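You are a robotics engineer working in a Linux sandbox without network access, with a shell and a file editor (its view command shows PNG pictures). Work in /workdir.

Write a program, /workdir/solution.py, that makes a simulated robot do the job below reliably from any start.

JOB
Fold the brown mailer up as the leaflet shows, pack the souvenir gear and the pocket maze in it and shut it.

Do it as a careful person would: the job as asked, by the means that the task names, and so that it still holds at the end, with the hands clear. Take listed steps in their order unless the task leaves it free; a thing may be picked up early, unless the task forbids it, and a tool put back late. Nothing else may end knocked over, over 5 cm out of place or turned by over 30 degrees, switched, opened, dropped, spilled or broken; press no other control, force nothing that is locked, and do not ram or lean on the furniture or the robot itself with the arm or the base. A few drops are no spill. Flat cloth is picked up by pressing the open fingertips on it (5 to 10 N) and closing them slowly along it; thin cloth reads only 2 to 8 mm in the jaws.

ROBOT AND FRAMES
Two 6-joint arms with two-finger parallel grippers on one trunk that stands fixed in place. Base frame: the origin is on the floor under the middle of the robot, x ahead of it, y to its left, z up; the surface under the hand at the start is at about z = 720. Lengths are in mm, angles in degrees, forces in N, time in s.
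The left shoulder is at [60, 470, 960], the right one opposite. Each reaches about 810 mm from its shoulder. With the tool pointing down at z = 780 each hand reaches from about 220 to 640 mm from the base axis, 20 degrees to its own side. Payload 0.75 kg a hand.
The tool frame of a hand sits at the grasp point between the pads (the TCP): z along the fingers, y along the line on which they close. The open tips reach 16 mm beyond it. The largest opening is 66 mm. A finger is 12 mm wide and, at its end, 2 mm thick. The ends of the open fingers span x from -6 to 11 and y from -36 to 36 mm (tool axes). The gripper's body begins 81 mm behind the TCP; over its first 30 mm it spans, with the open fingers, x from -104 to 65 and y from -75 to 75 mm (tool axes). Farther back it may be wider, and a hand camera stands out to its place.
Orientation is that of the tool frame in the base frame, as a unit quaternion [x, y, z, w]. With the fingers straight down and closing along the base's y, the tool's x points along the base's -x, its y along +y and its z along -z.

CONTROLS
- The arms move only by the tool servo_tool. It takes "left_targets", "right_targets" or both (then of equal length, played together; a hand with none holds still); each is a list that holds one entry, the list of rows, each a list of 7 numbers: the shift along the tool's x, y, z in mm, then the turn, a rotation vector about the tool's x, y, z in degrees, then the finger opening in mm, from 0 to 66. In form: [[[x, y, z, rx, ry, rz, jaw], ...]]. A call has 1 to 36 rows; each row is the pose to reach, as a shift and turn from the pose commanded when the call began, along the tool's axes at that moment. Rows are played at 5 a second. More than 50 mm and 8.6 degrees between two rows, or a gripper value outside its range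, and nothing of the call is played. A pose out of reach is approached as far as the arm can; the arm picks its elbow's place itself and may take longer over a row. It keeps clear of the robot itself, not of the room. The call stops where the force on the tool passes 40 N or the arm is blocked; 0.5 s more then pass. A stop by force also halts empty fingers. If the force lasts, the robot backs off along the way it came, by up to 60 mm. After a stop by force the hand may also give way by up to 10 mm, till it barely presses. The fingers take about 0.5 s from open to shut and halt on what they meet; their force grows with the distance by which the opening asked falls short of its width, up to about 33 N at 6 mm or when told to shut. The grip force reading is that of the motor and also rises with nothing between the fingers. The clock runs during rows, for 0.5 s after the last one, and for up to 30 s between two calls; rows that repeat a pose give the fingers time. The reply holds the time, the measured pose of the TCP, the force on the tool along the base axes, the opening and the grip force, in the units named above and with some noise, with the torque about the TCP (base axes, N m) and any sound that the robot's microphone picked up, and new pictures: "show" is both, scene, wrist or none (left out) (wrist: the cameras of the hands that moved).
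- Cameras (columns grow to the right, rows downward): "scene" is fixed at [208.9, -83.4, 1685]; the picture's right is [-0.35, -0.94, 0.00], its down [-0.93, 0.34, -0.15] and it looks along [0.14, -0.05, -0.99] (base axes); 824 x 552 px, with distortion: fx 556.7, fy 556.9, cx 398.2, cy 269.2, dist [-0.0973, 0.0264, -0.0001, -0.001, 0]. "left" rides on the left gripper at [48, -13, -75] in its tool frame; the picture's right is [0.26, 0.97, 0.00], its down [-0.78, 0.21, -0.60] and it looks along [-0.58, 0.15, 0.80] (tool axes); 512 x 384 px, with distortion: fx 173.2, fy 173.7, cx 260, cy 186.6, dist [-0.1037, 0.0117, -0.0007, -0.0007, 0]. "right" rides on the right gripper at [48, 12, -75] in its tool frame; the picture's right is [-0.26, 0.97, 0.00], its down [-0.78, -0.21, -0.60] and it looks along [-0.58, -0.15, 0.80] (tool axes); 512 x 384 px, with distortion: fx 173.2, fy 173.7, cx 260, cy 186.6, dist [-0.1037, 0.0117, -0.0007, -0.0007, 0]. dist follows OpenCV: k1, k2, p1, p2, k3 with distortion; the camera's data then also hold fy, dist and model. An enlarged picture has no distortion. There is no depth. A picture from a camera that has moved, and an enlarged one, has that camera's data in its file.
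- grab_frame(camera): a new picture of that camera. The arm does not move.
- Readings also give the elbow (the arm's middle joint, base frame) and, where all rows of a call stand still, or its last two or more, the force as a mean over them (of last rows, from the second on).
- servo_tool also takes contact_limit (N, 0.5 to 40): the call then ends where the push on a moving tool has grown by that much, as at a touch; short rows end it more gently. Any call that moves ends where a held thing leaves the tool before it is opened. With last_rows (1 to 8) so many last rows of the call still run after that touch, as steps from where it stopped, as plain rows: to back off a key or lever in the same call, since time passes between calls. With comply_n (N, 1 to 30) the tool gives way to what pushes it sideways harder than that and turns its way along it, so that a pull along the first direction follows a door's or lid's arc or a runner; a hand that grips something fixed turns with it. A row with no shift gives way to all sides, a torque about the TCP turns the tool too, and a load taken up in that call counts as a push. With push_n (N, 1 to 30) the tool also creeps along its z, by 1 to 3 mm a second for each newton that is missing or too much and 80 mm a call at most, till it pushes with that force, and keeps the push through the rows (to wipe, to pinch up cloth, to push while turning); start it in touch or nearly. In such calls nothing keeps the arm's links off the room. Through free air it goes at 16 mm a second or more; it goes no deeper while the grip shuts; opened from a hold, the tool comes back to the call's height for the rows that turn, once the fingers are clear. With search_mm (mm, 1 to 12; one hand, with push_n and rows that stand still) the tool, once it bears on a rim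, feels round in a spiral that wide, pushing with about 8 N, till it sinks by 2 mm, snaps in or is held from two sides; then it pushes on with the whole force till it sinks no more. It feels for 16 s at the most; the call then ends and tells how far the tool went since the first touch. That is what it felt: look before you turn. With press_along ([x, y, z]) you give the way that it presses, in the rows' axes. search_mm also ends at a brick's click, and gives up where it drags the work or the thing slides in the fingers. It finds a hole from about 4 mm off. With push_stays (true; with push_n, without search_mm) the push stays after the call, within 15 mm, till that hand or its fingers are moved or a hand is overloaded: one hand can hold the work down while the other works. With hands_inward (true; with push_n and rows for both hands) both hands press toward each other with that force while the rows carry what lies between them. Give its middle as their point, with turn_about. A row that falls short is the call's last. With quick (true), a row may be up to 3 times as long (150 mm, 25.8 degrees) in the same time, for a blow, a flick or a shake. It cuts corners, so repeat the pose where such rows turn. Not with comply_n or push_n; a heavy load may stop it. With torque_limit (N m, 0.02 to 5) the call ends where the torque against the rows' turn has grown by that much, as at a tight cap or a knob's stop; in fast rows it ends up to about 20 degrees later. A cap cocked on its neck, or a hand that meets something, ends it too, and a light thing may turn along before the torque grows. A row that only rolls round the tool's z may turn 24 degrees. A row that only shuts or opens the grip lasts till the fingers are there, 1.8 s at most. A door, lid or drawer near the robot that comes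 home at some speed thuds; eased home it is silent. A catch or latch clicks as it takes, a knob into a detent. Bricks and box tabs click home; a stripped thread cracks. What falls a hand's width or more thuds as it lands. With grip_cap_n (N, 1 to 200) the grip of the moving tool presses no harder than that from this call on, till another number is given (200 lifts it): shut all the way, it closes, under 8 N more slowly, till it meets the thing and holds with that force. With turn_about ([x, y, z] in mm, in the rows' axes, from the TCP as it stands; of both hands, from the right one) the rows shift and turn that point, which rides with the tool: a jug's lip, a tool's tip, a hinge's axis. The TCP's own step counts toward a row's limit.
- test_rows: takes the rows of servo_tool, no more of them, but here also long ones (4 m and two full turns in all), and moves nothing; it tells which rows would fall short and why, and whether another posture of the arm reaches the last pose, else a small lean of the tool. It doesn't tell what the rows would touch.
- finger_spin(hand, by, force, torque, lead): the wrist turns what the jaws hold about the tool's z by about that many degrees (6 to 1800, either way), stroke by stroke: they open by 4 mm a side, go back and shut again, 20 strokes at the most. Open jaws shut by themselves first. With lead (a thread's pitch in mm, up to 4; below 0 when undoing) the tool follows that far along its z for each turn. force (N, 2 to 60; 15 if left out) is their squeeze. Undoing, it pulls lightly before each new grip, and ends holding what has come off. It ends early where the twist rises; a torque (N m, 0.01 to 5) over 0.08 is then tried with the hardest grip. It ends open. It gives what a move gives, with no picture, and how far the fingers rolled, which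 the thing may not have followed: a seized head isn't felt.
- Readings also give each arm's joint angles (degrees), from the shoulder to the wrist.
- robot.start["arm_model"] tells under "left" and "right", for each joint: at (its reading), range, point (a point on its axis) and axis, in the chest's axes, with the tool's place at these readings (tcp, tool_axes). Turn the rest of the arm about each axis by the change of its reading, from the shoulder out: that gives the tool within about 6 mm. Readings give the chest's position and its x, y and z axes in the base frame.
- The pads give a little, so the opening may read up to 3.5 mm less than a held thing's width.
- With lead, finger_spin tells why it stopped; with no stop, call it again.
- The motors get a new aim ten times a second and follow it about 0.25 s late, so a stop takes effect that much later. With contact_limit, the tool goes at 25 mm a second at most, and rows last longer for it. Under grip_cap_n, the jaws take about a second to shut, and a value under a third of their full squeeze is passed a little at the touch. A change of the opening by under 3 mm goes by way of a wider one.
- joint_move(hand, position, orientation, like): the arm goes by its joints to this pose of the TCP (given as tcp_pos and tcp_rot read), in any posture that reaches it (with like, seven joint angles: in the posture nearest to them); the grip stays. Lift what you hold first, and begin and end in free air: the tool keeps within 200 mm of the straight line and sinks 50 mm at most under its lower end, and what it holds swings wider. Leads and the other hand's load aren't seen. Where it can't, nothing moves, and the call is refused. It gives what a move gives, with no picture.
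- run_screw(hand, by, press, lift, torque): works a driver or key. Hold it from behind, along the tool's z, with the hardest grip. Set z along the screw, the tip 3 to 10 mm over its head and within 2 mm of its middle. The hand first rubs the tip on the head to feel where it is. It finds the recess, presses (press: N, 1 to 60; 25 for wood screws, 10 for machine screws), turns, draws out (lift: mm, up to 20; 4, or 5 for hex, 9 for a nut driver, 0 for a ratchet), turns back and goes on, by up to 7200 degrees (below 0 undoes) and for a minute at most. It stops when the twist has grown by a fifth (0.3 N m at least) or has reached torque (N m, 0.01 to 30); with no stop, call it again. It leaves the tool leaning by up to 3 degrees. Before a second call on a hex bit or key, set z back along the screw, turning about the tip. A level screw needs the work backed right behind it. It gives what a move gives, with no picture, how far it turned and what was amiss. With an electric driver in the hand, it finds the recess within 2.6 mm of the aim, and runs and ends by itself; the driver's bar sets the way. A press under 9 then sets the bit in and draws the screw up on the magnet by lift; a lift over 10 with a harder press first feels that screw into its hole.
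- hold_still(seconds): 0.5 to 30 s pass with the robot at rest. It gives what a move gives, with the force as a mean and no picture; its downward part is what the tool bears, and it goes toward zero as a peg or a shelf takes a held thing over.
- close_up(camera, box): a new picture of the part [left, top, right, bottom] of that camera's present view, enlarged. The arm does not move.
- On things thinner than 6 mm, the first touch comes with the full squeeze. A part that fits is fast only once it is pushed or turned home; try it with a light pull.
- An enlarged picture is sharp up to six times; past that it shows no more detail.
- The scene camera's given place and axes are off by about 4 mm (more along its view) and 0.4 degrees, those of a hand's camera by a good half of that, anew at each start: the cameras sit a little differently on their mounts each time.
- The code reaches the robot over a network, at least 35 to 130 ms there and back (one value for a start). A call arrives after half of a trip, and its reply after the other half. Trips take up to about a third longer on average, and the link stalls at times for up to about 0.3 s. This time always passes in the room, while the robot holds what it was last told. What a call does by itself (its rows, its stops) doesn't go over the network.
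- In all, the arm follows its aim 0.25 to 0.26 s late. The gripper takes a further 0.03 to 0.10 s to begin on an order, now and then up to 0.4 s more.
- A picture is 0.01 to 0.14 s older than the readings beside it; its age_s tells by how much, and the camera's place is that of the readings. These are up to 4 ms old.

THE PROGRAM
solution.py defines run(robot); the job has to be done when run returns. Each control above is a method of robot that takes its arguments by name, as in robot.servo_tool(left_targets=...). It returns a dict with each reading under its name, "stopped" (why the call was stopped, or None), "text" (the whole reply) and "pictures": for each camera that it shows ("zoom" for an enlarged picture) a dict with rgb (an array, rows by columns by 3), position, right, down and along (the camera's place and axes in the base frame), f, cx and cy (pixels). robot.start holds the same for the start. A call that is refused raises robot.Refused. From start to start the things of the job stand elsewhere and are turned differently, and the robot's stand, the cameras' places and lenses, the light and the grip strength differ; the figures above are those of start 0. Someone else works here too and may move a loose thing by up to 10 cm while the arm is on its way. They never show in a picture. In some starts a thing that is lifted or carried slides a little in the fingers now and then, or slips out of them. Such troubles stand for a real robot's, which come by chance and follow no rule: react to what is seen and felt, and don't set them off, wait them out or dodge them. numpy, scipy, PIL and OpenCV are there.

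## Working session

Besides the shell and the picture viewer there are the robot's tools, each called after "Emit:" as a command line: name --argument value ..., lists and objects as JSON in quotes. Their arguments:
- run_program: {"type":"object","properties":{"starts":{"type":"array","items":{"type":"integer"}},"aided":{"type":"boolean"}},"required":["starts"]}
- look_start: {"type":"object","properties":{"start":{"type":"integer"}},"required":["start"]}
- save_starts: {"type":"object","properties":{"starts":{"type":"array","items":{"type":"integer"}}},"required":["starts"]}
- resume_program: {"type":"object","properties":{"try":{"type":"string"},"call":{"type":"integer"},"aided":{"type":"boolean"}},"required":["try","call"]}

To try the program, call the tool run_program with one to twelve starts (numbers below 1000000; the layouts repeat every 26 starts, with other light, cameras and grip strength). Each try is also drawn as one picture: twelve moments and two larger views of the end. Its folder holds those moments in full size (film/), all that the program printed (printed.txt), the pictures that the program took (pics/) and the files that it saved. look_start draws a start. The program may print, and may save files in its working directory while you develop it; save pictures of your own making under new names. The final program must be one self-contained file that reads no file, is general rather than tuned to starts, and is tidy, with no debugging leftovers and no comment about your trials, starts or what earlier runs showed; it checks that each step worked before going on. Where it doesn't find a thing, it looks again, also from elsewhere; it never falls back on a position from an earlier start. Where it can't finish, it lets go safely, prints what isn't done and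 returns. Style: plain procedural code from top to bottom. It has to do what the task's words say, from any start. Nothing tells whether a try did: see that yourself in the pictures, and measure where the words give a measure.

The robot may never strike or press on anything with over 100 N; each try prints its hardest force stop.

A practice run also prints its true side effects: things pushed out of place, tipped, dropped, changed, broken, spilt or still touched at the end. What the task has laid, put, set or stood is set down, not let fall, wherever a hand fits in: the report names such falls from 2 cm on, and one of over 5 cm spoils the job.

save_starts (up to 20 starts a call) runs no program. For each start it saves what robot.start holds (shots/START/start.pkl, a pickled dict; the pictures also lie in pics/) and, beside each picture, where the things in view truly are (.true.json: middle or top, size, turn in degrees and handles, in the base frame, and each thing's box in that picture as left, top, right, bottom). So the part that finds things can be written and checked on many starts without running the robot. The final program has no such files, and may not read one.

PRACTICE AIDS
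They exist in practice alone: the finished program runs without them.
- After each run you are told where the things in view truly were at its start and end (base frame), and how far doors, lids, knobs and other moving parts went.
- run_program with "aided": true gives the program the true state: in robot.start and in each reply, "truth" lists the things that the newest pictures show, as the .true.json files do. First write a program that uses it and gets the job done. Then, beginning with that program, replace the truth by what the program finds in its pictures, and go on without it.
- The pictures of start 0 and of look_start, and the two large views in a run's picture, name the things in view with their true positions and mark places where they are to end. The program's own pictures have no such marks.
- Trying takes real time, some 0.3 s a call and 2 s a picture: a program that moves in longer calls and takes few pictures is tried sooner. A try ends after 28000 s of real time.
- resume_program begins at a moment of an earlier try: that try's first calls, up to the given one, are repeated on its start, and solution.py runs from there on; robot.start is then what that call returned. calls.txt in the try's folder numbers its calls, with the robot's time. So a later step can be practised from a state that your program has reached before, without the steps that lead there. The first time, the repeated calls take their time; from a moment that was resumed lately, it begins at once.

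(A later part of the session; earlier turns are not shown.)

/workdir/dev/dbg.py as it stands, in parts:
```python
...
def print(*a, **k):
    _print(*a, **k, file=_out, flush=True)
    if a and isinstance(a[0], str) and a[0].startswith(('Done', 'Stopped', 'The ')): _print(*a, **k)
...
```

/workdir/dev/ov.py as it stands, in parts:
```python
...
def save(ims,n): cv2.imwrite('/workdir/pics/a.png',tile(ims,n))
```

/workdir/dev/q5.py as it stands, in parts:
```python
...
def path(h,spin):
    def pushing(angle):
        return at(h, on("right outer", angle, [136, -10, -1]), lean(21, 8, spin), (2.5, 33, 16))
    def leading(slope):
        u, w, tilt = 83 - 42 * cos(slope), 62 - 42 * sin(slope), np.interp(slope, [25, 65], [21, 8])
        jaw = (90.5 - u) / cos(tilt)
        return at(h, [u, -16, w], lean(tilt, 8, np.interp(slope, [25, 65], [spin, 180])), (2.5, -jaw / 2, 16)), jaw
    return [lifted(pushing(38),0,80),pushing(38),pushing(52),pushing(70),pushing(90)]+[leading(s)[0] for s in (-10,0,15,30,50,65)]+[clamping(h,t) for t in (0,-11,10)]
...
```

View /workdir/dev/odd161.png

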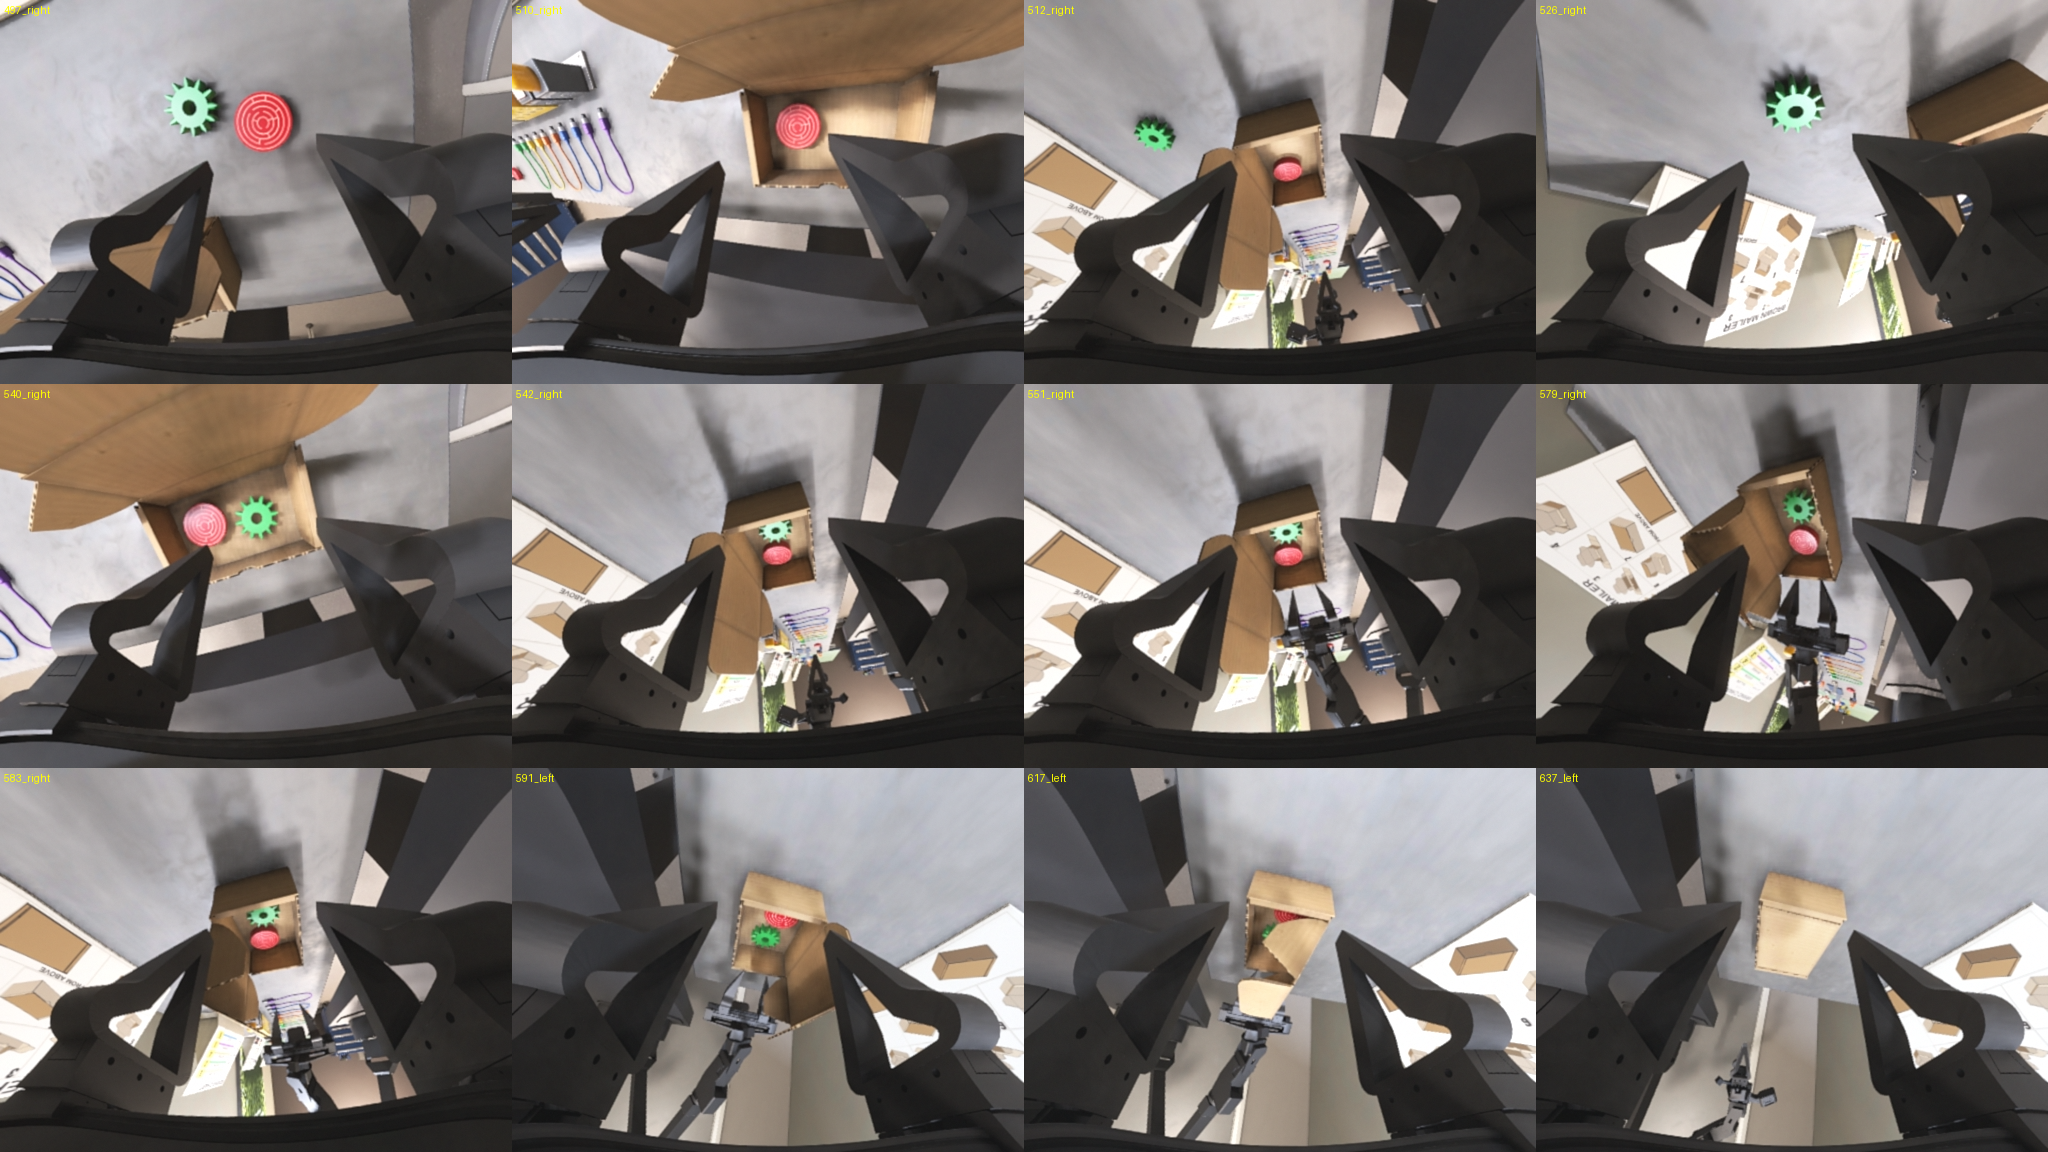

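```bash
cd /workdir && sed -n 362,400p solution.py && grep -n "^def press" -A22 solution.py | head -60; grep -n "^def bear" -A28 solution.py; grep -n "^def release" -A16 solution.py; grep -n "^def play" -A62 solution.py; python - <<'E'
from PIL import Image, ImageDraw
import glob,os
runs=['086_start161','086_start160','085_start159','085_start158']
s=Image.new('RGB',(4*480,4*330))
for j,r in enumerate(runs):
    f=sorted(glob.glob(f'runs/{r}/pics/*_left.png'))[-7:]
    for i,k in enumerate([0,2,3,5]):
        im=Image.open(f[k]).convert('RGB').crop((170,150,330,260)).resize((480,330),Image.LANCZOS)
        ImageDraw.Draw(im).text((4,4),r+' '+os.path.basename(f[k]),fill='yellow'); s.paste(im,(480*i,330*j))
s.save('dev/odd161b.png')
E
```

```text
# ---------------------------------------------------------------- the mailer
# Its frame: origin under the middle of the floor, u to the right, v toward the lid, w up.

CARD = 2.4


def both_sides(half):
    return half + [(-u, v) for u, v in half[::-1]]


def both_ends(half):
    return half + [(u, -v) for u, v in half[::-1]]


# name: parent, the way it points when flat, where its crease lies along that way, outline
PANELS = {
    "floor": (None, (0, 0), 0, both_sides([(88.3, -52.4), (88.3, 52.4)])),
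    "front": ("floor", (0, -1), 52.4, both_sides([(5.5, -102.3), (9.5, -106.3), (11, -111.8), (85.8, -111.8), (85.8, -52.4)])),
    "back": ("floor", (0, 1), 52.4, both_sides([(85.8, 52.4), (85.8, 111.4)])),
    "lid": ("back", (0, 1), 111.4, both_sides([(78, 111.4), (78, 213)])),
    "tuck": ("lid", (0, 1), 213, both_sides([(72.5, 213), (72.5, 244.5), (70.9, 252.7), (66.2, 259.7), (59.2, 264.4), (51, 266)])),
}
EAR = [(85, 55.5), (128.8, 55.5), (133.1, 59.8), (133.1, 94), (108, 108.3), (85, 109.7)]
SIDE_PANELS = {
    "front ear": ("front", 85, [(u, -v) for u, v in EAR[::-1]]),
    "back ear": ("back", 85, EAR),
    "wing": ("lid", 77, [(77, 114.1), (85, 115.1), (93, 118.4), (102, 124.6), (110.7, 133.6), (120.2, 146), (127, 157.5),
                         (127, 188.6), (77, 207.2)]),
    "outer": ("floor", 88.3, both_ends([(88.3, -54.3), (147.4, -54.3)])),
    "top": ("outer", 147.4, both_ends([(147.4, -50.2), (154.1, -50.2)])),
    "inner": ("top", 154.1, both_ends([(154.1, -50.2), (210.6, -47), (210.6, -38), (213.9, -35.4), (213.9, -19.6), (210.6, -17)])),
}
for hand, sign in SIDE.items():
    for part, (parent, crease, outline) in SIDE_PANELS.items():
        PANELS[f"{hand} {part}"] = (parent if parent in PANELS else f"{hand} {parent}", (sign, 0), crease,
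                                    [(sign * u, v) for u, v in outline[::sign]])


def placed(name, folds):
903:def press(h, T, newtons, jaw=0, inward=0.0):
904-    """Sets the fingertips on the card and leans on it."""
905-    swing(h, lifted(T, 25, 50), jaw=jaw)
906-    move(h, lifted(T, 9))
907-    learn(h)
908-    move(h, T, step=3)
909-    lean_on(h, newtons, inward)
910-    move(h, T)
911-    if gap(tool(h), T)[0] > 10:
912-        raise Failed(f"the {h} hand found no hold")
913-
914-
915-def unpress(h):
916-    bear(h, 0)
917-    move(h, [lifted(S["aim"][h], 10), lifted(S["aim"][h], 25, 50)], step=15)
918-
919-
920-def release():
921-    """Takes off the hand that holds the mailer still."""
922-    if S["holder"]:
923-        (h, what), S["holder"] = S["holder"], None
924-        if what == "front":
925-            bear(h, 0)
--
1769:def press_lid():
1770-    press("left", at("left", [15, -25, 59], lean(8, 0, -90)), 12)
1771-    call("hold_still", seconds=5)
1772-    unpress("left")
1773-
1774-
1775-def lid_angle():
1776-    """Looks from the side how far the lid is down, with no hand on the box."""
1777-    release()
1778-    rest("right")
1779-    view = survey("left", {"lid": 4}, [{"back": 91, "lid": lid, "tuck": 88} for lid in (90, 75)] + SPRUNG)
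1780-    if fold("lid") > 66:
1781-        note_unfolded(view, "lid", (25, 54))
1782-    return fold("lid")
1783-
1784-
1785-# ---------------------------------------------------------------- the job
1786-
1787-def fold_walls():
1788-    step(lay_out, lambda: lies_at("left", FLAT_PLACE), "the blank could not be laid out", 7)
1789-    step(lambda: park([S["box"]]), lambda: all(parked(name) for name in ITEMS), "the gear and the maze could not be set aside")
1790-    step(pry_wing, lambda: stands("left", "left wing", 14, 8), "the wing could not be lifted")
1791-    step(lift_back, lambda: stands("left", "back", 50, 30, {"left wing": 3}), "the back wall could not be lifted")
329:def bear(h, newtons, point=TIP, aside=(0, 0, 0)):
330-    """Makes the hand press down, and aside, with that point of it from now on."""
331-    S["load"][h] = (np.array([0, 0, -newtons]) + aside, point)
332-    play({h: [S["aim"][h]]})
333-
334-
335-def learn(h, gain=0.6):
336-    """After a move in free air: trims the leads by what the joints missed."""
337-    miss = np.clip(S["goal"][h] - joints(h), -0.5, 0.5) * gain
338-    for row, sign in ((0, 1), (1, -1)):
339-        S["trim"][h][row] += np.where(S["way"][h] == sign, miss, 0.4 * miss)
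340-    S["trim"][h] = np.clip(S["trim"][h], -0.8, 0.8)
341-
342-
343-def settle(h, within=0.8, tries=3):
344-    for _ in range(tries):
345-        learn(h)
346-        if gap(tool(h), S["aim"][h])[0] < within:
347-            return
348-        play({h: [S["aim"][h]]})
349-
350-
351-def begin(robot):
352-    S.update(robot=robot, now={k: v for k, v in robot.start.items() if k != "pictures"}, folds={}, items={}, holder=None, clicks=0, goal={})
353-    S["command"] = {h: reading(h) for h in HANDS}
354-    S["aim"] = {h: reading(h) for h in HANDS}
355-    S["way"] = {h: np.zeros(6) for h in HANDS}
356-    S["offset"] = {h: np.zeros(6) for h in HANDS}
357-    S["trim"] = {h: np.zeros((2, 6)) for h in HANDS}
920:def release():
921-    """Takes off the hand that holds the mailer still."""
922-    if S["holder"]:
923-        (h, what), S["holder"] = S["holder"], None
924-        if what == "front":
925-            bear(h, 0)
926-            grip(h, 30)
927-        unpress(h)
928-
929-
930-def glide(goal):
931-    """The mailer's poses on its way to this one."""
932-    distance, angle = gap(S["box"], goal)
933-    n = int(np.ceil(max(distance / 8, angle / 3, 2)))
934-    return [blend(S["box"], goal, i / n) for i in range(n + 1)]
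935-
936-
255:def play(paths, jaws=None, rest=0, **options):
256-    """Runs the hands along their paths, a pose a row. Any stop but a touch that was asked for ends the step."""
257-    n = max(len(p) for p in paths.values()) + rest
258-    plans, openings = {}, {}
259-    for h, path in paths.items():
260-        jaw = (jaws or {}).get(h, S["jaw"][h])
261-        openings[h] = [jaw] * n if np.isscalar(jaw) else list(jaw) + [jaw[-1]] * (n - len(jaw))
262-        plans[h], S["goal"][h], S["way"][h] = commands(h, list(path) + [path[-1]] * (n - len(path)))
263-        S["aim"][h] = path[-1]
264-    rows = {h: [] for h in paths}
265-    last = {h: S["command"][h] for h in paths}
266-    for k in range(n):
267-        for i in range(-max(len(plans[h][k]) for h in paths), 0):
268-            nxt = {h: plans[h][k][i] if -i <= len(plans[h][k]) else last[h] for h in paths}
269-            parts = max(int(np.ceil(max(d / 48, a / 8.3, 0.1))) for d, a in (gap(last[h], nxt[h]) for h in paths))
270-            for h in paths:
271-                rows[h] += [(blend(last[h], nxt[h], (j + 1) / parts), openings[h][k]) for j in range(parts)]
272-            last = nxt
273-    done = 0
274-    while done < len(next(iter(rows.values()))):
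275-        args = dict(options)
276-        for h in paths:
277-            shifts = [(inv(S["command"][h]) @ T, jaw) for T, jaw in rows[h][done:done + 36]]
278-            args[h + "_targets"] = [[[*D[:3, 3].tolist(), *rotvec(D[:3, :3]).tolist(), float(jaw)] for D, jaw in shifts]]
279-            S["command"][h], S["jaw"][h] = rows[h][done:done + 36][-1]
280-        reply = call("servo_tool", **args)
281-        stopped = reply["stopped"] or ("a row fell short" if "short by" in reply["text"] else None)
282-        if not stopped:
283-            done += 36
284-            continue
285-        for h in HANDS:
286-            if h not in paths and reply["stopped"]:
287-                resume(h, S["command"][h])
288-        row = re.search(r"row (\d+)", stopped)
289-        if not row or "left the tool" not in stopped:
290-            for h in paths:
291-                stay(h)
292-            if "contact_limit" in options:
293-                return
294-            raise Failed(stopped)
295-        done += min(int(row.group(1)), len(shifts))
296-        for h in paths:
297-            resume(h, rows[h][done - 1][0])
298-
299-
300-def move(h, poses, jaw=None, step=30.0, **options):
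301-    poses = [poses] if isinstance(poses, np.ndarray) else poses
302-    play({h: spaced(S["aim"][h], poses, step)}, None if jaw is None else {h: jaw}, **options)
303-
304-
305-def arc(h, poses):
306-    """The way through these poses by the joints, so that the wrist never has to flip."""
307-    angles, path = [solve(h, T) for T in poses], []
308-    for a, b in zip(angles, angles[1:]):
309-        n = int(np.abs((b - a) / [4, 4, 5, 7, 7, 8]).max()) + 1
310-        path += [forward(h, a + (b - a) * (i + 1) / n) for i in range(n)]
311-    return path
312-
313-
314-def swing(h, T, jaw=None, **options):
315-    """Through free air; over the mailer or out to the side where the straight way would graze it."""
316-    if not reachable(h, T):
317-        raise Failed(f"a pose is out of the {h} hand's reach")
```

View /workdir/dev/odd161b.png

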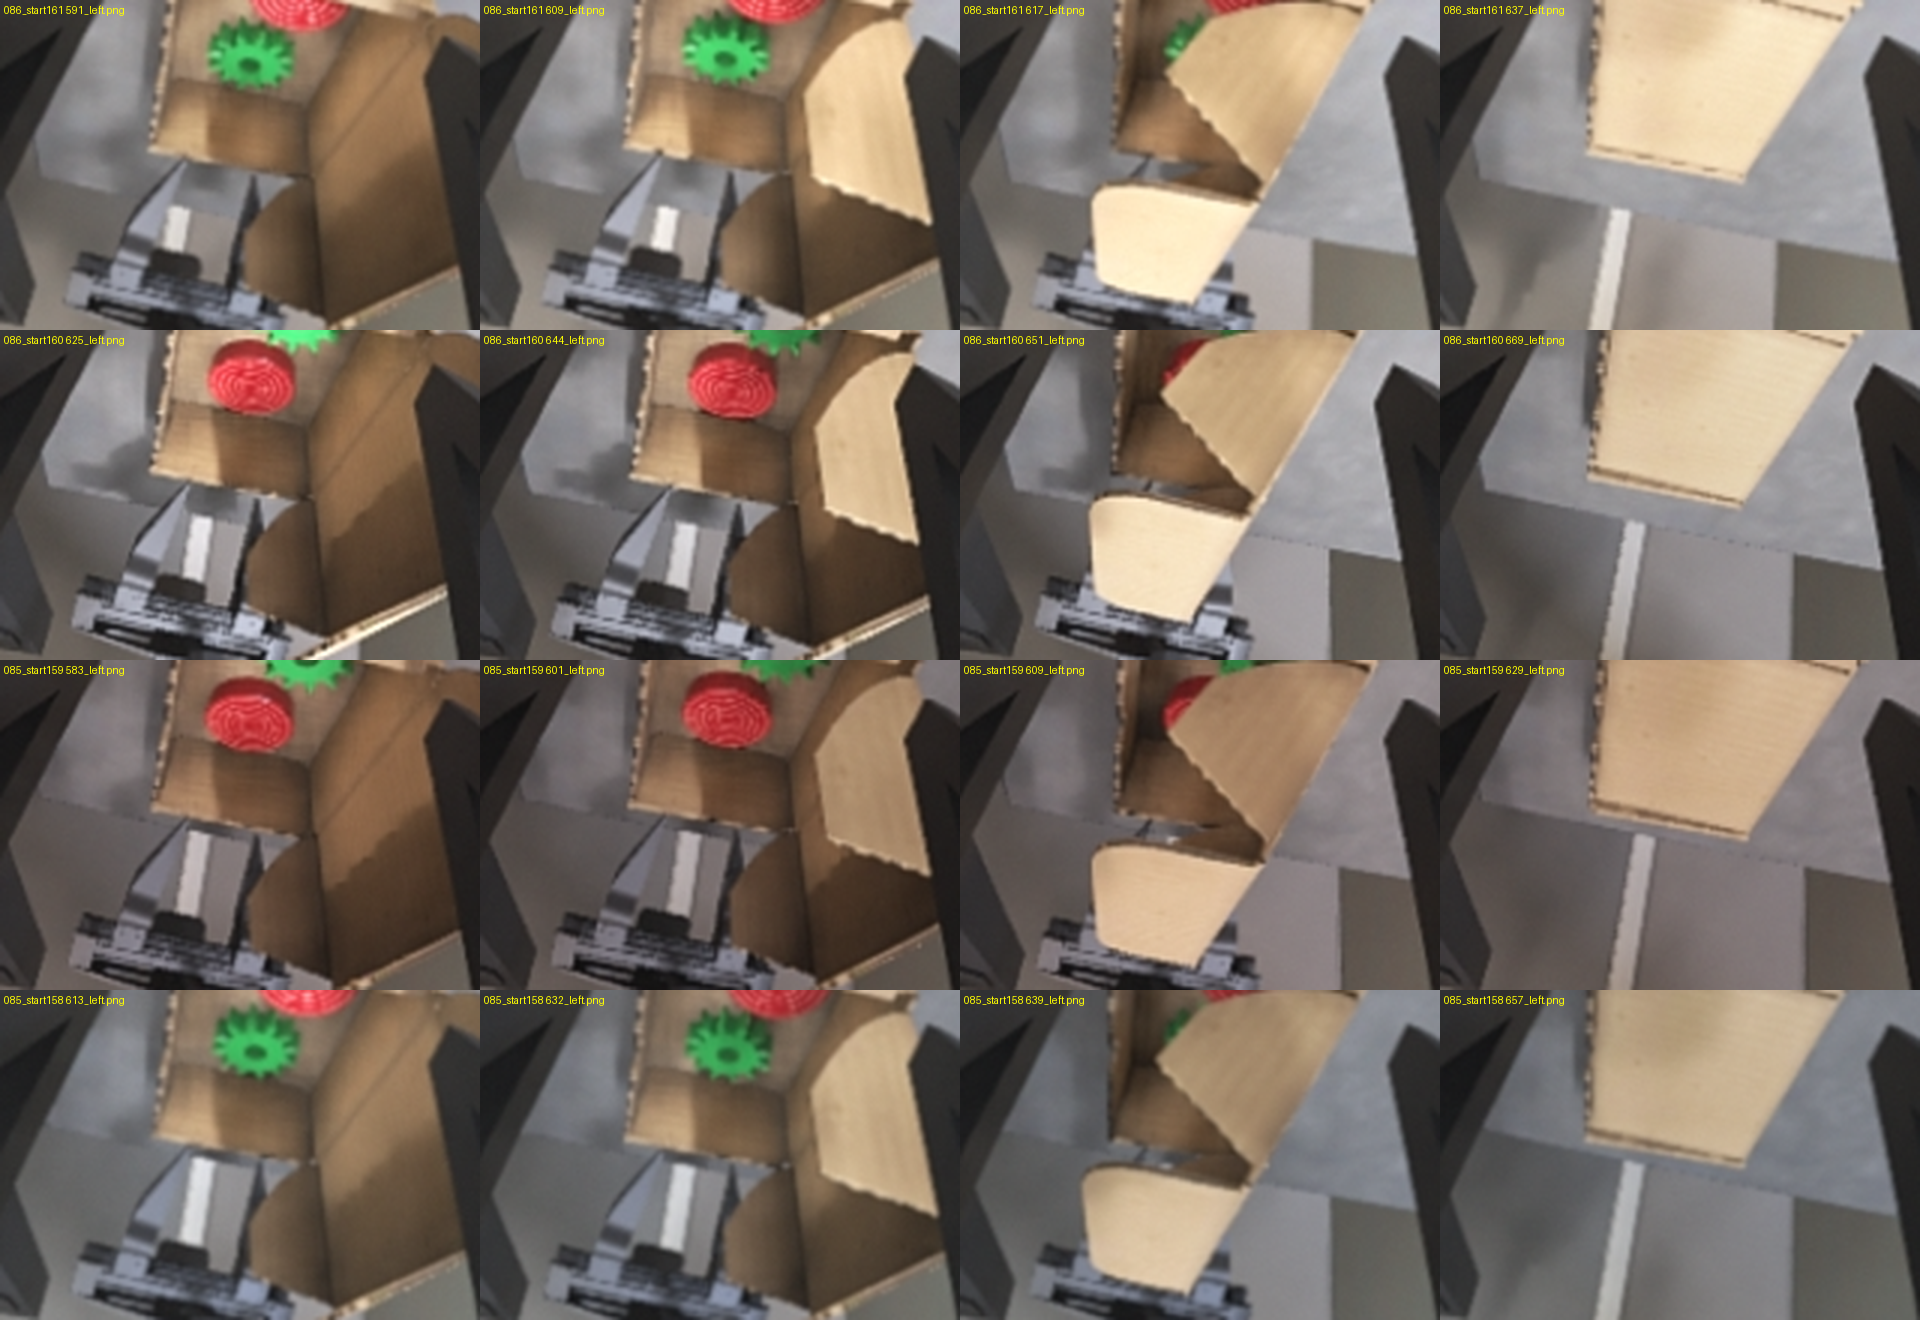

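```bash
cd /workdir; tail -34 runs/086_start161/calls.txt | tr '\n' ';'; echo; tail -34 runs/086_start160/calls.txt | tr '\n' ';'; echo; ls -d runs/* | tail -120 | tr '\n' ' ' | sed 's#runs/##g'; grep -n "^def lean_on" -A8 solution.py; grep -n "^def lifted" -A6 solution.py
```

```text
563 1137.8 s grab_frame;564 1140.5 s servo_tool;565 1141.8 s servo_tool;566 1145.0 s servo_tool;567 1149.1 s servo_tool;568 1151.6 s servo_tool;569 1152.4 s joint_move;570 1153.2 s joint_move;571 1154.7 s servo_tool;572 1157.3 s servo_tool;573 1162.8 s hold_still;574 1163.6 s servo_tool;575 1166.6 s servo_tool;576 1167.5 s servo_tool;577 1169.3 s servo_tool;578 1173.0 s servo_tool;579 1173.8 s joint_move;580 1176.8 s servo_tool;581 1176.9 s grab_frame;582 1179.2 s servo_tool;583 1180.3 s servo_tool;584 1181.5 s servo_tool;585 1182.2 s servo_tool;586 1187.8 s hold_still;587 1188.8 s servo_tool;588 1190.5 s servo_tool;589 1192.7 s servo_tool;590 1192.7 s grab_frame;591 1193.8 s servo_tool;592 1195.3 s servo_tool;593 1199.9 s servo_tool;594 1200.9 s joint_move;595 1201.8 s servo_tool;596 1203.6 s servo_tool;
592 1232.5 s servo_tool;593 1232.6 s grab_frame;594 1233.8 s servo_tool;595 1233.9 s grab_frame;596 1236.7 s servo_tool;597 1238.1 s servo_tool;598 1241.2 s servo_tool;599 1245.3 s servo_tool;600 1249.4 s servo_tool;601 1252.1 s servo_tool;602 1257.7 s hold_still;603 1258.7 s servo_tool;604 1261.6 s servo_tool;605 1262.6 s servo_tool;606 1264.4 s servo_tool;607 1268.3 s servo_tool;608 1269.2 s joint_move;609 1272.2 s servo_tool;610 1272.3 s grab_frame;611 1274.7 s servo_tool;612 1275.9 s servo_tool;613 1277.1 s servo_tool;614 1278.0 s servo_tool;615 1283.6 s hold_still;616 1284.4 s servo_tool;617 1286.5 s servo_tool;618 1288.7 s servo_tool;619 1288.8 s grab_frame;620 1289.9 s servo_tool;621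 1291.5 s servo_tool;622 1296.2 s servo_tool;623 1297.1 s joint_move;624 1298.1 s servo_tool;625 1299.9 s servo_tool;
070_start7 070_start9 071_start6 072_start16 073_start0 073_start10 073_start11 073_start13 073_start14 073_start17 073_start18 073_start2 073_start3 073_start4 073_start5 073_start8 074_start11 074_start13 074_start19 074_start2 074_start20 075_start11 075_start13 075_start19 075_start2 075_start27 075_start32 075_start33 075_start35 075_start38 075_start47 075_start48 075_start50 076_start11 076_start13 076_start20 077_start11 077_start15 077_start16 077_start20 077_start23 077_start25 078_start100 078_start101 078_start102 078_start103 078_start104 078_start105 078_start106 078_start107 078_start108 078_start109 078_start110 078_start111 079_start105 079_start107 079_start108 079_start20 079_start25 079_start35 080_start107 080_start108 080_start13 080_start17 081_start112 081_start113 081_start114 081_start115 081_start116 081_start117 081_start118 081_start119 081_start120 081_start121 081_start122 081_start123 082_start124 082_start125 082_start126 082_start127 082_start128 082_start129 082_start130 082_start131 082_start132 082_start133 082_start134 082_start135 083_start109 083_start125 083_start130 083_start131 083_start135 083_start35 084_start136 084_start137 084_start138 084_start139 084_start140 084_start141 084_start142 084_start143 084_start144 084_start145 084_start146 084_start147 085_start148 085_start149 085_start150 085_start151 085_start152 085_start153 085_start154 085_start155 085_start156 085_start157 085_start158 085_start159 086_start160 086_start161 898:def lean_on(h, down, inward=0.0):
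899-    """Makes the fingertips press down, and toward the mailer's middle, in the moves that follow."""
900-    S["load"][h] = (S["box"][:3, :3] @ [-SIDE[h] * inward, 0, -down], TIP)
901-
902-
903-def press(h, T, newtons, jaw=0, inward=0.0):
904-    """Sets the fingertips on the card and leans on it."""
905-    swing(h, lifted(T, 25, 50), jaw=jaw)
906-    move(h, lifted(T, 9))
798:def lifted(T, up=0.0, back=0.0):
799-    return pose([0, 0, up]) @ T @ pose([0, 0, -back])
800-
801-
802-def sided(h, point):
803-    return np.array(point) * [1, SIDE[h], 1]
804-
```

```bash
cd /workdir && sed -n 170,254p solution.py; python - <<'E'
import glob
for r in sorted(glob.glob('runs/08[12456]_*')+glob.glob('runs/078_*')):
    L=[l.split() for l in open(r+'/calls.txt')]
    hs=[i for i,l in enumerate(L) if l[-1]=='hold_still']
    i=hs[-2]
    j=max(k for k in range(i) if L[k][-1]=='grab_frame')
    print(r[5:],' '.join(('J' if L[k][-1]=='joint_move' else '')+'%.1f'%(float(L[k][1])-float(L[k-1][1])) for k in range(j+1,i+5)))
E
```

```text
# ---------------------------------------------------------------- moving

def call(name, **args):
    reply = getattr(S["robot"], name)(**args)
    S["now"].update({k: v for k, v in reply.items() if k != "pictures"})
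    S["clicks"] += sum(line.count("click") for line in reply["text"].splitlines() if line.startswith("heard"))
    return reply


def reading(h):
    return pose(S["now"][h + "_tcp_pos"], Rotation.from_quat(S["now"][h + "_tcp_rot"]).as_matrix())


def joints(h):
    q = np.delete(np.array(S["now"][h + "_joint angles"], float), 2)
    T, points, pins = chain(h, q)
    J = np.cross(pins, T[:3, 3] - points).T * np.pi / 180
    return q + J.T @ np.linalg.solve(J @ J.T + 2 * np.eye(3), reading(h)[:3, 3] - T[:3, 3])


def tool(h):
    """Where the tool truly is, by the calibrated joints."""
    return forward(h, joints(h) + S["offset"][h])


def fix_command(h, C):
    """Gives the arm this commanded pose outright."""
    call("joint_move", hand=h, position=C[:3, 3].tolist(), orientation=Rotation.from_matrix(C[:3, :3]).as_quat().tolist(),
         like=np.insert(solve(h, C), 2, 0).tolist())
    S["command"][h] = C


def resume(h, C):
    """After a stop, which makes the measured pose the commanded one: commands this pose instead if the robot allows."""
    try:
        fix_command(h, C)
    except S["robot"].Refused:
        S["command"][h] = reading(h)


def jump(h, T):
    """Free move by the joints, after which the commanded pose is known exactly."""
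    q = solve(h, T) - S["offset"][h]
    fix_command(h, forward(h, q))
    S["aim"][h], S["way"][h], S["goal"][h] = T, np.zeros(6), q


def stay(h):
    """After a stop: the hand is to remain where it has got to, without pressing."""
    S["load"][h] = (np.zeros(3), TIP)
    S["aim"][h], S["way"][h], S["goal"][h] = tool(h), np.zeros(6), joints(h)
    resume(h, forward(h, joints(h) + lead(h, joints(h), np.zeros(6), S["load"][h])))


def spaced(first, poses, step, twist=7.0):
    out = []
    for T in poses:
        d, a = gap(first, T)
        n = max(1, int(np.ceil(max(d / step, a / twist) - 1e-6)))
        out += [blend(first, T, (i + 1) / n) for i in range(n)]
        first = T
    return out


def commands(h, path):
    """Commanded poses that take the arm truly along the path; also the joints and ways they end in."""
    q, way, out, load = joints(h), S["way"][h].copy(), [], S["load"][h]
    if np.any(load[0]) and S["goal"].get(h) is not None:
        q = S["goal"][h]
    for T in path:
        if not reachable(h, T):
            raise Failed(f"a pose is out of the {h} hand's reach")
        goal = solve(h, T) - S["offset"][h]
        if np.abs(goal - q).max() > 60:
            raise Failed(f"the {h} wrist would have to flip")
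        moved = np.abs(goal - q) > 0.04
        new = np.where(moved, np.sign(goal - q), way)
        out.append([])
        if new[1] != way[1] and np.abs(goal - q)[:3].max() < 1.5:
            out[-1].append(forward(h, q + lead(h, q, new * 0.8, load)))
        q, way = np.where(moved, goal, q), new
        out[-1].append(forward(h, goal + lead(h, goal, way, load)))
    return out, q, way


078_start100 3.0 1.4 3.1 3.6 2.5 J1.3 J0.8 1.6 2.6 5.6 0.8 3.0 1.0 1.8
078_start101 3.0 1.5 3.3 4.6 3.7 2.7 5.6 1.0 2.9 1.0 1.9
078_start102 3.3 1.4 3.1 4.1 4.3 2.6 5.6 0.9 3.1 1.2 2.0
078_start103 2.9 1.4 3.0 3.5 4.2 2.6 5.5 1.0 2.8 1.1 1.8
078_start104 3.0 1.3 3.2 4.1 3.6 2.6 5.5 0.8 3.0 0.9 1.8
078_start105 5.1 3.0 1.8 3.6 1.8 1.4 7.9 2.2
078_start106 3.0 1.4 3.1 4.1 3.6 2.6 5.6 0.8 3.0 1.1 1.8
078_start107 3.0 1.3 3.0 3.7 4.1 2.6 5.5 1.0 2.8 1.0 1.8
078_start108 5.0 3.0 1.6 3.6 1.6 1.5 8.1 1.0
078_start109 3.0 1.3 3.0 4.5 4.1 2.6 5.6 0.9 2.8 1.2 1.8
078_start110 2.9 1.4 3.0 4.3 3.6 2.6 5.5 1.0 2.8 1.3 1.8
078_start111 3.0 1.5 3.0 4.2 4.1 2.7 5.6 1.0 2.8 1.0 1.8
081_start112 2.7 1.4 3.0 3.6 4.1 2.6 5.6 1.0 2.8 1.0 1.8
081_start113 2.6 1.4 3.0 3.5 3.6 2.6 5.5 1.0 2.7 1.0 1.8
081_start114 2.7 1.4 3.2 4.2 3.6 2.6 5.6 1.0 2.9 1.0 1.8
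081_start115 2.6 1.4 2.9 3.6 3.5 2.6 5.5 1.2 2.7 1.0 1.7
081_start116 2.6 1.4 3.0 4.1 3.6 2.5 5.6 1.0 2.7 1.2 1.8
081_start117 2.6 1.4 3.2 4.2 2.5 J1.4 J1.4 2.1 2.6 5.6 1.0 2.8 1.1 1.8
081_start118 2.7 1.3 3.3 4.1 4.1 2.6 5.6 1.0 2.8 1.0 1.8
081_start119 2.8 1.5 3.2 4.2 4.1 2.7 5.6 1.0 2.9 1.0 1.9
081_start120 2.8 1.4 3.0 3.5 4.2 2.6 5.6 0.9 2.8 1.3 1.8
081_start121 2.8 1.4 3.2 3.5 4.3 2.6 5.5 1.0 2.9 0.9 1.8
081_start122 2.7 1.3 3.2 4.1 4.0 2.6 5.6 0.9 2.8 1.0 1.7
081_start123 2.8 1.4 3.2 4.1 4.2 2.6 5.6 1.0 2.8 1.0 1.8
082_start124 2.7 1.5 3.0 3.7 3.6 2.7 5.6 0.8 3.1 1.0 1.9
082_start125 2.8 1.4 3.1 4.1 3.7 2.6 5.6 1.1 2.8 1.1 1.9
082_start126 2.7 1.3 3.0 3.6 4.1 2.6 5.5 1.0 3.0 1.0 1.7
082_start127 2.6 1.4 3.1 4.2 3.6 2.5 5.6 0.7 3.0 0.9 2.1
082_start128 2.9 1.3 3.0 4.1 4.1 2.6 5.5 1.1 2.8 1.1 1.7
082_start129 2.8 1.4 3.3 4.2 0.8 J0.8 J1.4 2.3 J0.9 J1.4 2.2 2.6 5.7 0.8 3.1 1.2 2.1
082_start130 2.6 1.4 3.2 3.5 4.2 2.6 5.6 0.9 2.8 1.0 1.8
082_start131 2.7 1.4 3.0 4.1 4.1 2.5 5.6 1.0 2.8 0.9 2.0
082_start132 2.7 1.3 3.0 3.5 3.6 2.6 5.5 0.8 3.0 1.0 1.7
082_start133 2.8 1.5 3.0 4.1 4.2 2.6 5.7 0.8 3.1 1.1 1.9
082_start134 2.7 1.4 2.9 4.1 4.1 2.5 5.6 1.0 2.7 1.0 1.8
082_start135 2.9 1.4 3.0 3.7 4.1 2.7 5.5 0.9 3.0 1.3 1.8
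084_start136 2.7 1.5 3.1 3.6 3.7 2.7 5.6 1.1 2.8 1.1 1.9
084_start137 2.6 1.4 3.2 4.1 4.2 2.5 5.6 1.0 2.8 0.9 1.8
084_start138 2.7 1.5 3.0 4.1 2.5 J0.8 J1.4 1.6 2.6 5.6 1.1 2.8 1.1 2.0
084_start139 3.0 1.4 3.2 3.6 3.6 2.6 5.7 0.8 3.0 1.0 1.8
084_start140 2.7 1.4 3.2 4.1 4.1 2.6 5.6 1.2 2.8 0.9 1.8
084_start141 2.7 1.3 3.2 3.6 4.0 2.6 5.5 0.7 3.0 1.0 1.7
084_start142 2.7 1.4 3.2 3.6 3.6 2.5 5.6 1.0 2.8 1.0 1.7
084_start143 2.6 1.4 3.0 4.1 4.1 2.5 5.6 0.9 2.8 1.2 1.7
084_start144 2.7 1.5 3.1 4.1 0.9 J1.0 J0.9 3.4 2.7 5.6 1.2 2.8 1.4 1.9
084_start145 2.7 1.4 3.4 4.1 2.2 J0.8 J0.9 2.3 3.5 5.5 1.0 2.8 1.0 1.9
084_start146 2.7 1.3 3.2 4.1 2.3 J1.4 J1.4 2.6 2.6 5.5 1.2 2.8 1.0 1.8
084_start147 2.7 1.4 3.0 3.8 2.5 J0.9 J0.8 2.1 2.6 5.5 1.0 2.9 1.0 1.8
085_start148 2.7 1.4 3.2 3.6 4.2 2.6 5.7 0.8 3.1 1.0 1.8
085_start149 2.7 1.4 3.0 4.1 4.0 2.6 5.5 1.0 2.8 0.9 1.8
085_start150 2.6 1.5 2.9 4.1 4.1 2.5 5.6 0.7 3.0 1.0 1.7
085_start151 2.7 1.4 3.0 4.1 4.1 2.6 5.6 1.2 2.8 1.1 1.8
085_start152 2.8 1.4 3.0 4.3 4.2 2.6 5.6 0.9 3.0 1.1 1.8
085_start153 2.7 1.5 3.0 4.2 3.6 2.7 5.6 0.9 3.0 1.1 1.8
085_start154 2.7 1.4 3.0 3.6 4.1 2.6 5.6 0.8 3.0 1.1 1.8
085_start155 2.7 1.4 3.2 4.1 3.6 2.7 5.6 0.8 3.0 1.0 1.7
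085_start156 2.7 1.4 3.4 3.6 2.5 J0.8 J0.9 2.1 2.6 5.6 1.0 2.7 1.1 2.0
085_start157 2.6 1.4 3.0 3.6 4.1 2.5 5.6 1.0 2.8 1.0 1.7
085_start158 2.7 1.4 3.0 3.6 4.2 2.6 5.6 0.9 3.0 1.0 2.1
085_start159 2.8 1.4 3.0 4.1 2.4 J1.3 J0.8 2.1 2.6 5.6 0.9 2.8 1.0 1.8
086_start160 2.8 1.4 3.1 4.1 4.1 2.7 5.6 1.0 2.9 1.0 1.8
086_start161 2.7 1.3 3.2 4.1 2.5 J0.8 J0.8 1.5 2.6 5.5 0.8 3.0 0.9 1.8
```

```bash
cd /workdir && cmp solution.py dev_bak8/final_v3.py && cat > solution.py <<'E'
def show(tag, r):
    print("==", tag)
    for k in ("right_tcp_pos", "right_tcp_rot", "right_contact_force", "right_grip_width", "left_tcp_pos"):
        if k in r:
            print(k, r[k])
    for t in r.get("truth", []) or []:
        s = str(t)
        if any(w in s for w in ("right lid wing", "right wall top", "gear", "mailer lid", "right outer")):
            print(s[:230])


def run(robot):
    show("start", robot.start)
    show("right", robot.grab_frame(camera="right"))
    robot.close_up(camera="right", box=[170, 80, 370, 230])
    show("scene", robot.grab_frame(camera="scene"))
    show("lifted", robot.servo_tool(right_targets=[[[0, 0, -z, 0, 0, 0, 46] for z in (10, 20, 30, 45, 60, 60)]], show="wrist"))
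    robot.close_up(camera="right", box=[170, 40, 370, 190])
E
```

```text
(no output)
```

Emit:
resume_program --try "086_start161" --call 571 --aided true

```text
start 161: the program ran to its end; ended at 1157 s after 5 calls; force stops 0; side effects: mailer lid is still touched; mailer flap is still touched; picture: runs/087_start161/film.png
truly, at the start (base frame, mm): brown mailer middle [289.0, 23.0, 721.0], turned -113.0 degrees; souvenir gear middle [323.0, -282.0, 728.0], turned 63.0 degrees; brown mailer inside top [293.0, 21.0, 723.0], turned -113.0 degrees; pocket maze middle [437.0, -141.0, 731.0], turned 165.0 degrees; brown mailer back wall middle [365.0, -9.0, 721.0], turned to -0.0 degrees (shut 90.0, open 0.0); brown mailer left back ear middle [405.0, 91.0, 721.0], turned to 0.0 degrees (shut 90.0, open 0.0); brown mailer left outer wall middle [334.0, 132.0, 721.0], turned to -0.0 degrees (shut 90.0, open 0.0); brown mailer left wall top middle [347.0, 162.0, 721.0], turned to -0.0 degrees (shut 90.0, open 0.0); brown mailer lid middle [439.0, -40.0, 721.0], turned to -0.0 degrees (shut 90.0, open 0.0); brown mailer left lid wing middle [477.0, 51.0, 721.0], turned to 0.0 degrees (shut 90.0, open 0.0); brown mailer front wall middle [214.0, 54.0, 721.0], turned to -0.0 degrees (shut 90.0, open 0.0); brown mailer left front ear middle [256.0, 153.0, 721.0], turned to -0.0 degrees (shut 90.0, open 0.0); brown mailer left inner wall middle [359.0, 192.0, 721.0], turned to -0.0 degrees (shut 90.0, open 0.0); brown mailer right back ear middle [322.0, -108.0, 721.0], turned to 0.0 degrees (shut 90.0, open 0.0); brown mailer right outer wall middle [244.0, -86.0, 721.0], turned to 0.0 degrees (shut 90.0, open 0.0); brown mailer right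 lid wing middle [402.0, -131.0, 721.0], turned to -0.0 degrees (shut 90.0, open 0.0)
truly, at the end (base frame, mm): brown mailer middle [343.0, 35.0, 721.0], turned -86.0 degrees; souvenir gear middle [342.0, 6.0, 731.0], turned 31.0 degrees; brown mailer inside top [347.0, 35.0, 723.0], turned -86.0 degrees; pocket maze middle [350.0, 73.0, 731.0], turned -143.0 degrees; brown mailer tuck flap middle [294.0, 31.0, 771.0], turned to 98.9 degrees (shut 90.0, open 0.0); brown mailer lid middle [344.0, 35.0, 789.0], turned to 79.1 degrees (shut 90.0, open 0.0); brown mailer front wall middle [290.0, 31.0, 751.0], turned to 89.7 degrees (shut 90.0, open 0.0); brown mailer right wall top middle [349.0, -50.0, 781.0], turned to 89.5 degrees (shut 90.0, open 0.0); brown mailer right lid wing middle [345.0, -41.0, 768.0], turned to 92.8 degrees (shut 90.0, open 0.0); brown mailer right outer wall middle [349.0, -54.0, 751.0], turned to 89.5 degrees (shut 90.0, open 0.0); brown mailer right front ear middle [319.0, -52.0, 750.0], turned to 89.4 degrees (shut 90.0, open 0.0); brown mailer left lid wing middle [335.0, 111.0, 768.0], turned to 91.3 degrees (shut 90.0, open 0.0); brown mailer right inner wall middle [348.0, -47.0, 752.0], turned to 89.8 degrees (shut 90.0, open 0.0); brown mailer left wall top middle [337.0, 120.0, 781.0], turned to 83.1 degrees (shut 90.0, open 0.0); brown mailer left front ear middle [308.0, 118.0, 750.0], turned to 89.5 degrees (shut 90.0, open 0.0); brown mailer right back ear middle [377.0, -48.0, 749.0], turned to 89.5 degrees (shut 90.0, open 0.0)
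truly, parts that move: brown mailer back wall turns from 90 (shut) to 0 (open) degrees: -0 at the start, -0 to 143.4 on the way, 91.3 at the end; brown mailer left back ear turns from 90 (shut) to 0 (open) degrees: 0 at the start, -17.4 to 137 on the way, 89.4 at the end; brown mailer left outer wall turns from 90 (shut) to 0 (open) degrees: -0 at the start, -0.2 to 90.5 on the way, 89.5 at the end; brown mailer left wall top turns from 90 (shut) to 0 (open) degrees: -0 at the start, -0 to 93.4 on the way, 83.1 at the end; brown mailer lid turns from 90 (shut) to 0 (open) degrees: -0 at the start, -2.6 to 79.1 on the way, 79.1 at the end; brown mailer left lid wing turns from 90 (shut) to 0 (open) degrees: 0 at the start, 0 to 156.6 on the way, 91.3 at the end; brown mailer front wall turns from 90 (shut) to 0 (open) degrees: -0 at the start, -0 to 142.4 on the way, 89.7 at the end; brown mailer left front ear turns from 90 (shut) to 0 (open) degrees: -0 at the start, -16.5 to 140.1 on the way, 89.5 at the end
0.98, 0.07, -0.2], 'pivot': [351.0, -41.0, 790.0], 'now': 111.4, 'shut_open': [90.0, 0.0]}
{'name': 'brown mailer lid', 'centre': [344.0, 35.0, 791.0], 'moves': 'turns', 'axis': [0.07, -1.0, 0.0], 'pivot': [394.0, 39.0, 780.0], 'now': 77.1, 'shut_open': [90.0, 0.0]}
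{'name': 'brown mailer right outer wall', 'centre': [349.0, -53.0, 751.0], 'moves': 'turns', 'axis': [-1.0, -0.07, 0.0], 'pivot': [349.0, -53.0, 721.0], 'now': 90.3, 'shut_open': [90.0, 0.0]}
== scene
{'name': 'souvenir gear', 'centre': [342.0, 7.0, 731.0], 'size': [55.0, 55.0, 17.0], 'yaw': 32.0, 'tilt': 0, 'foot_top_z': [723.0, 740.0]}
{'name': 'brown mailer right wall top', 'centre': [349.0, -49.0, 780.0], 'moves': 'turns', 'axis': [-1.0, -0.07, 0.0], 'pivot': [349.0, -52.0, 780.0], 'now': 89.6, 'shut_open': [90.0, 0.0]}
{'name': 'brown mailer right lid wing', 'centre': [345.0, -34.0, 771.0], 'handles': [[330.0, -27.0, 755.0]], 'moves': 'turns', 'axis': [0.98, 0.07, -0.2], 'pivot': [351.0, -41.0, 790.0], 'now': 111.4, 'shut_open': [90.0, 0.0]}
{'name': 'brown mailer lid', 'centre': [344.0, 35.0, 791.0], 'moves': 'turns', 'axis': [0.07, -1.0, 0.0], 'pivot': [394.0, 39.0, 780.0], 'now': 77.2, 'shut_open': [90.0, 0.0]}
{'name': 'brown mailer right outer wall', 'centre': [349.0, -53.0, 751.0], 'moves': 'turns', 'axis': [-1.0, -0.07, 0.0], 'pivot': [349.0, -53.0, 721.0], 'now': 90.3, 'shut_open': [90.0, 0.0]}
== lifted
right_tcp_pos [323.2, -106.4, 797.2]
right_tcp_rot [0.637, 0.712, 0.206, -0.212]
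right_contact_force [5.5, 5.8, -5.8]
right_grip_width 45.7
left_tcp_pos [306.3, 47.1, 805.2]
{'name': 'souvenir gear', 'centre': [342.0, 6.0, 731.0], 'size': [55.0, 55.0, 17.0], 'yaw': 31.0, 'tilt': 0, 'foot_top_z': [723.0, 740.0]}
{'name': 'brown mailer lid', 'centre': [344.0, 35.0, 789.0], 'moves': 'turns', 'axis': [0.07, -1.0, 0.0], 'pivot': [394.0, 38.0, 780.0], 'now': 79.1, 'shut_open': [90.0, 0.0]}
{'name': 'brown mailer right wall top', 'centre': [349.0, -50.0, 781.0], 'moves': 'turns', 'axis': [-1.0, -0.07, 0.0], 'pivot': [349.0, -54.0, 780.0], 'now': 89.5, 'shut_open': [90.0, 0.0]}
{'name': 'brown mailer right lid wing', 'centre': [345.0, -41.0, 768.0], 'handles': [[331.0, -41.0, 749.0]], 'moves': 'turns', 'axis': [0.98, 0.07, -0.17], 'pivot': [351.0, -42.0, 789.0], 'now': 92.8, 'shut_open': [90.0, 0.0]}
{'name': 'brown mailer right outer wall', 'centre': [349.0, -54.0, 751.0], 'moves': 'turns', 'axis': [-1.0, -0.07, 0.0], 'pivot': [349.0, -53.0, 721.0], 'now': 89.5, 'shut_open': [90.0, 0.0]}
```

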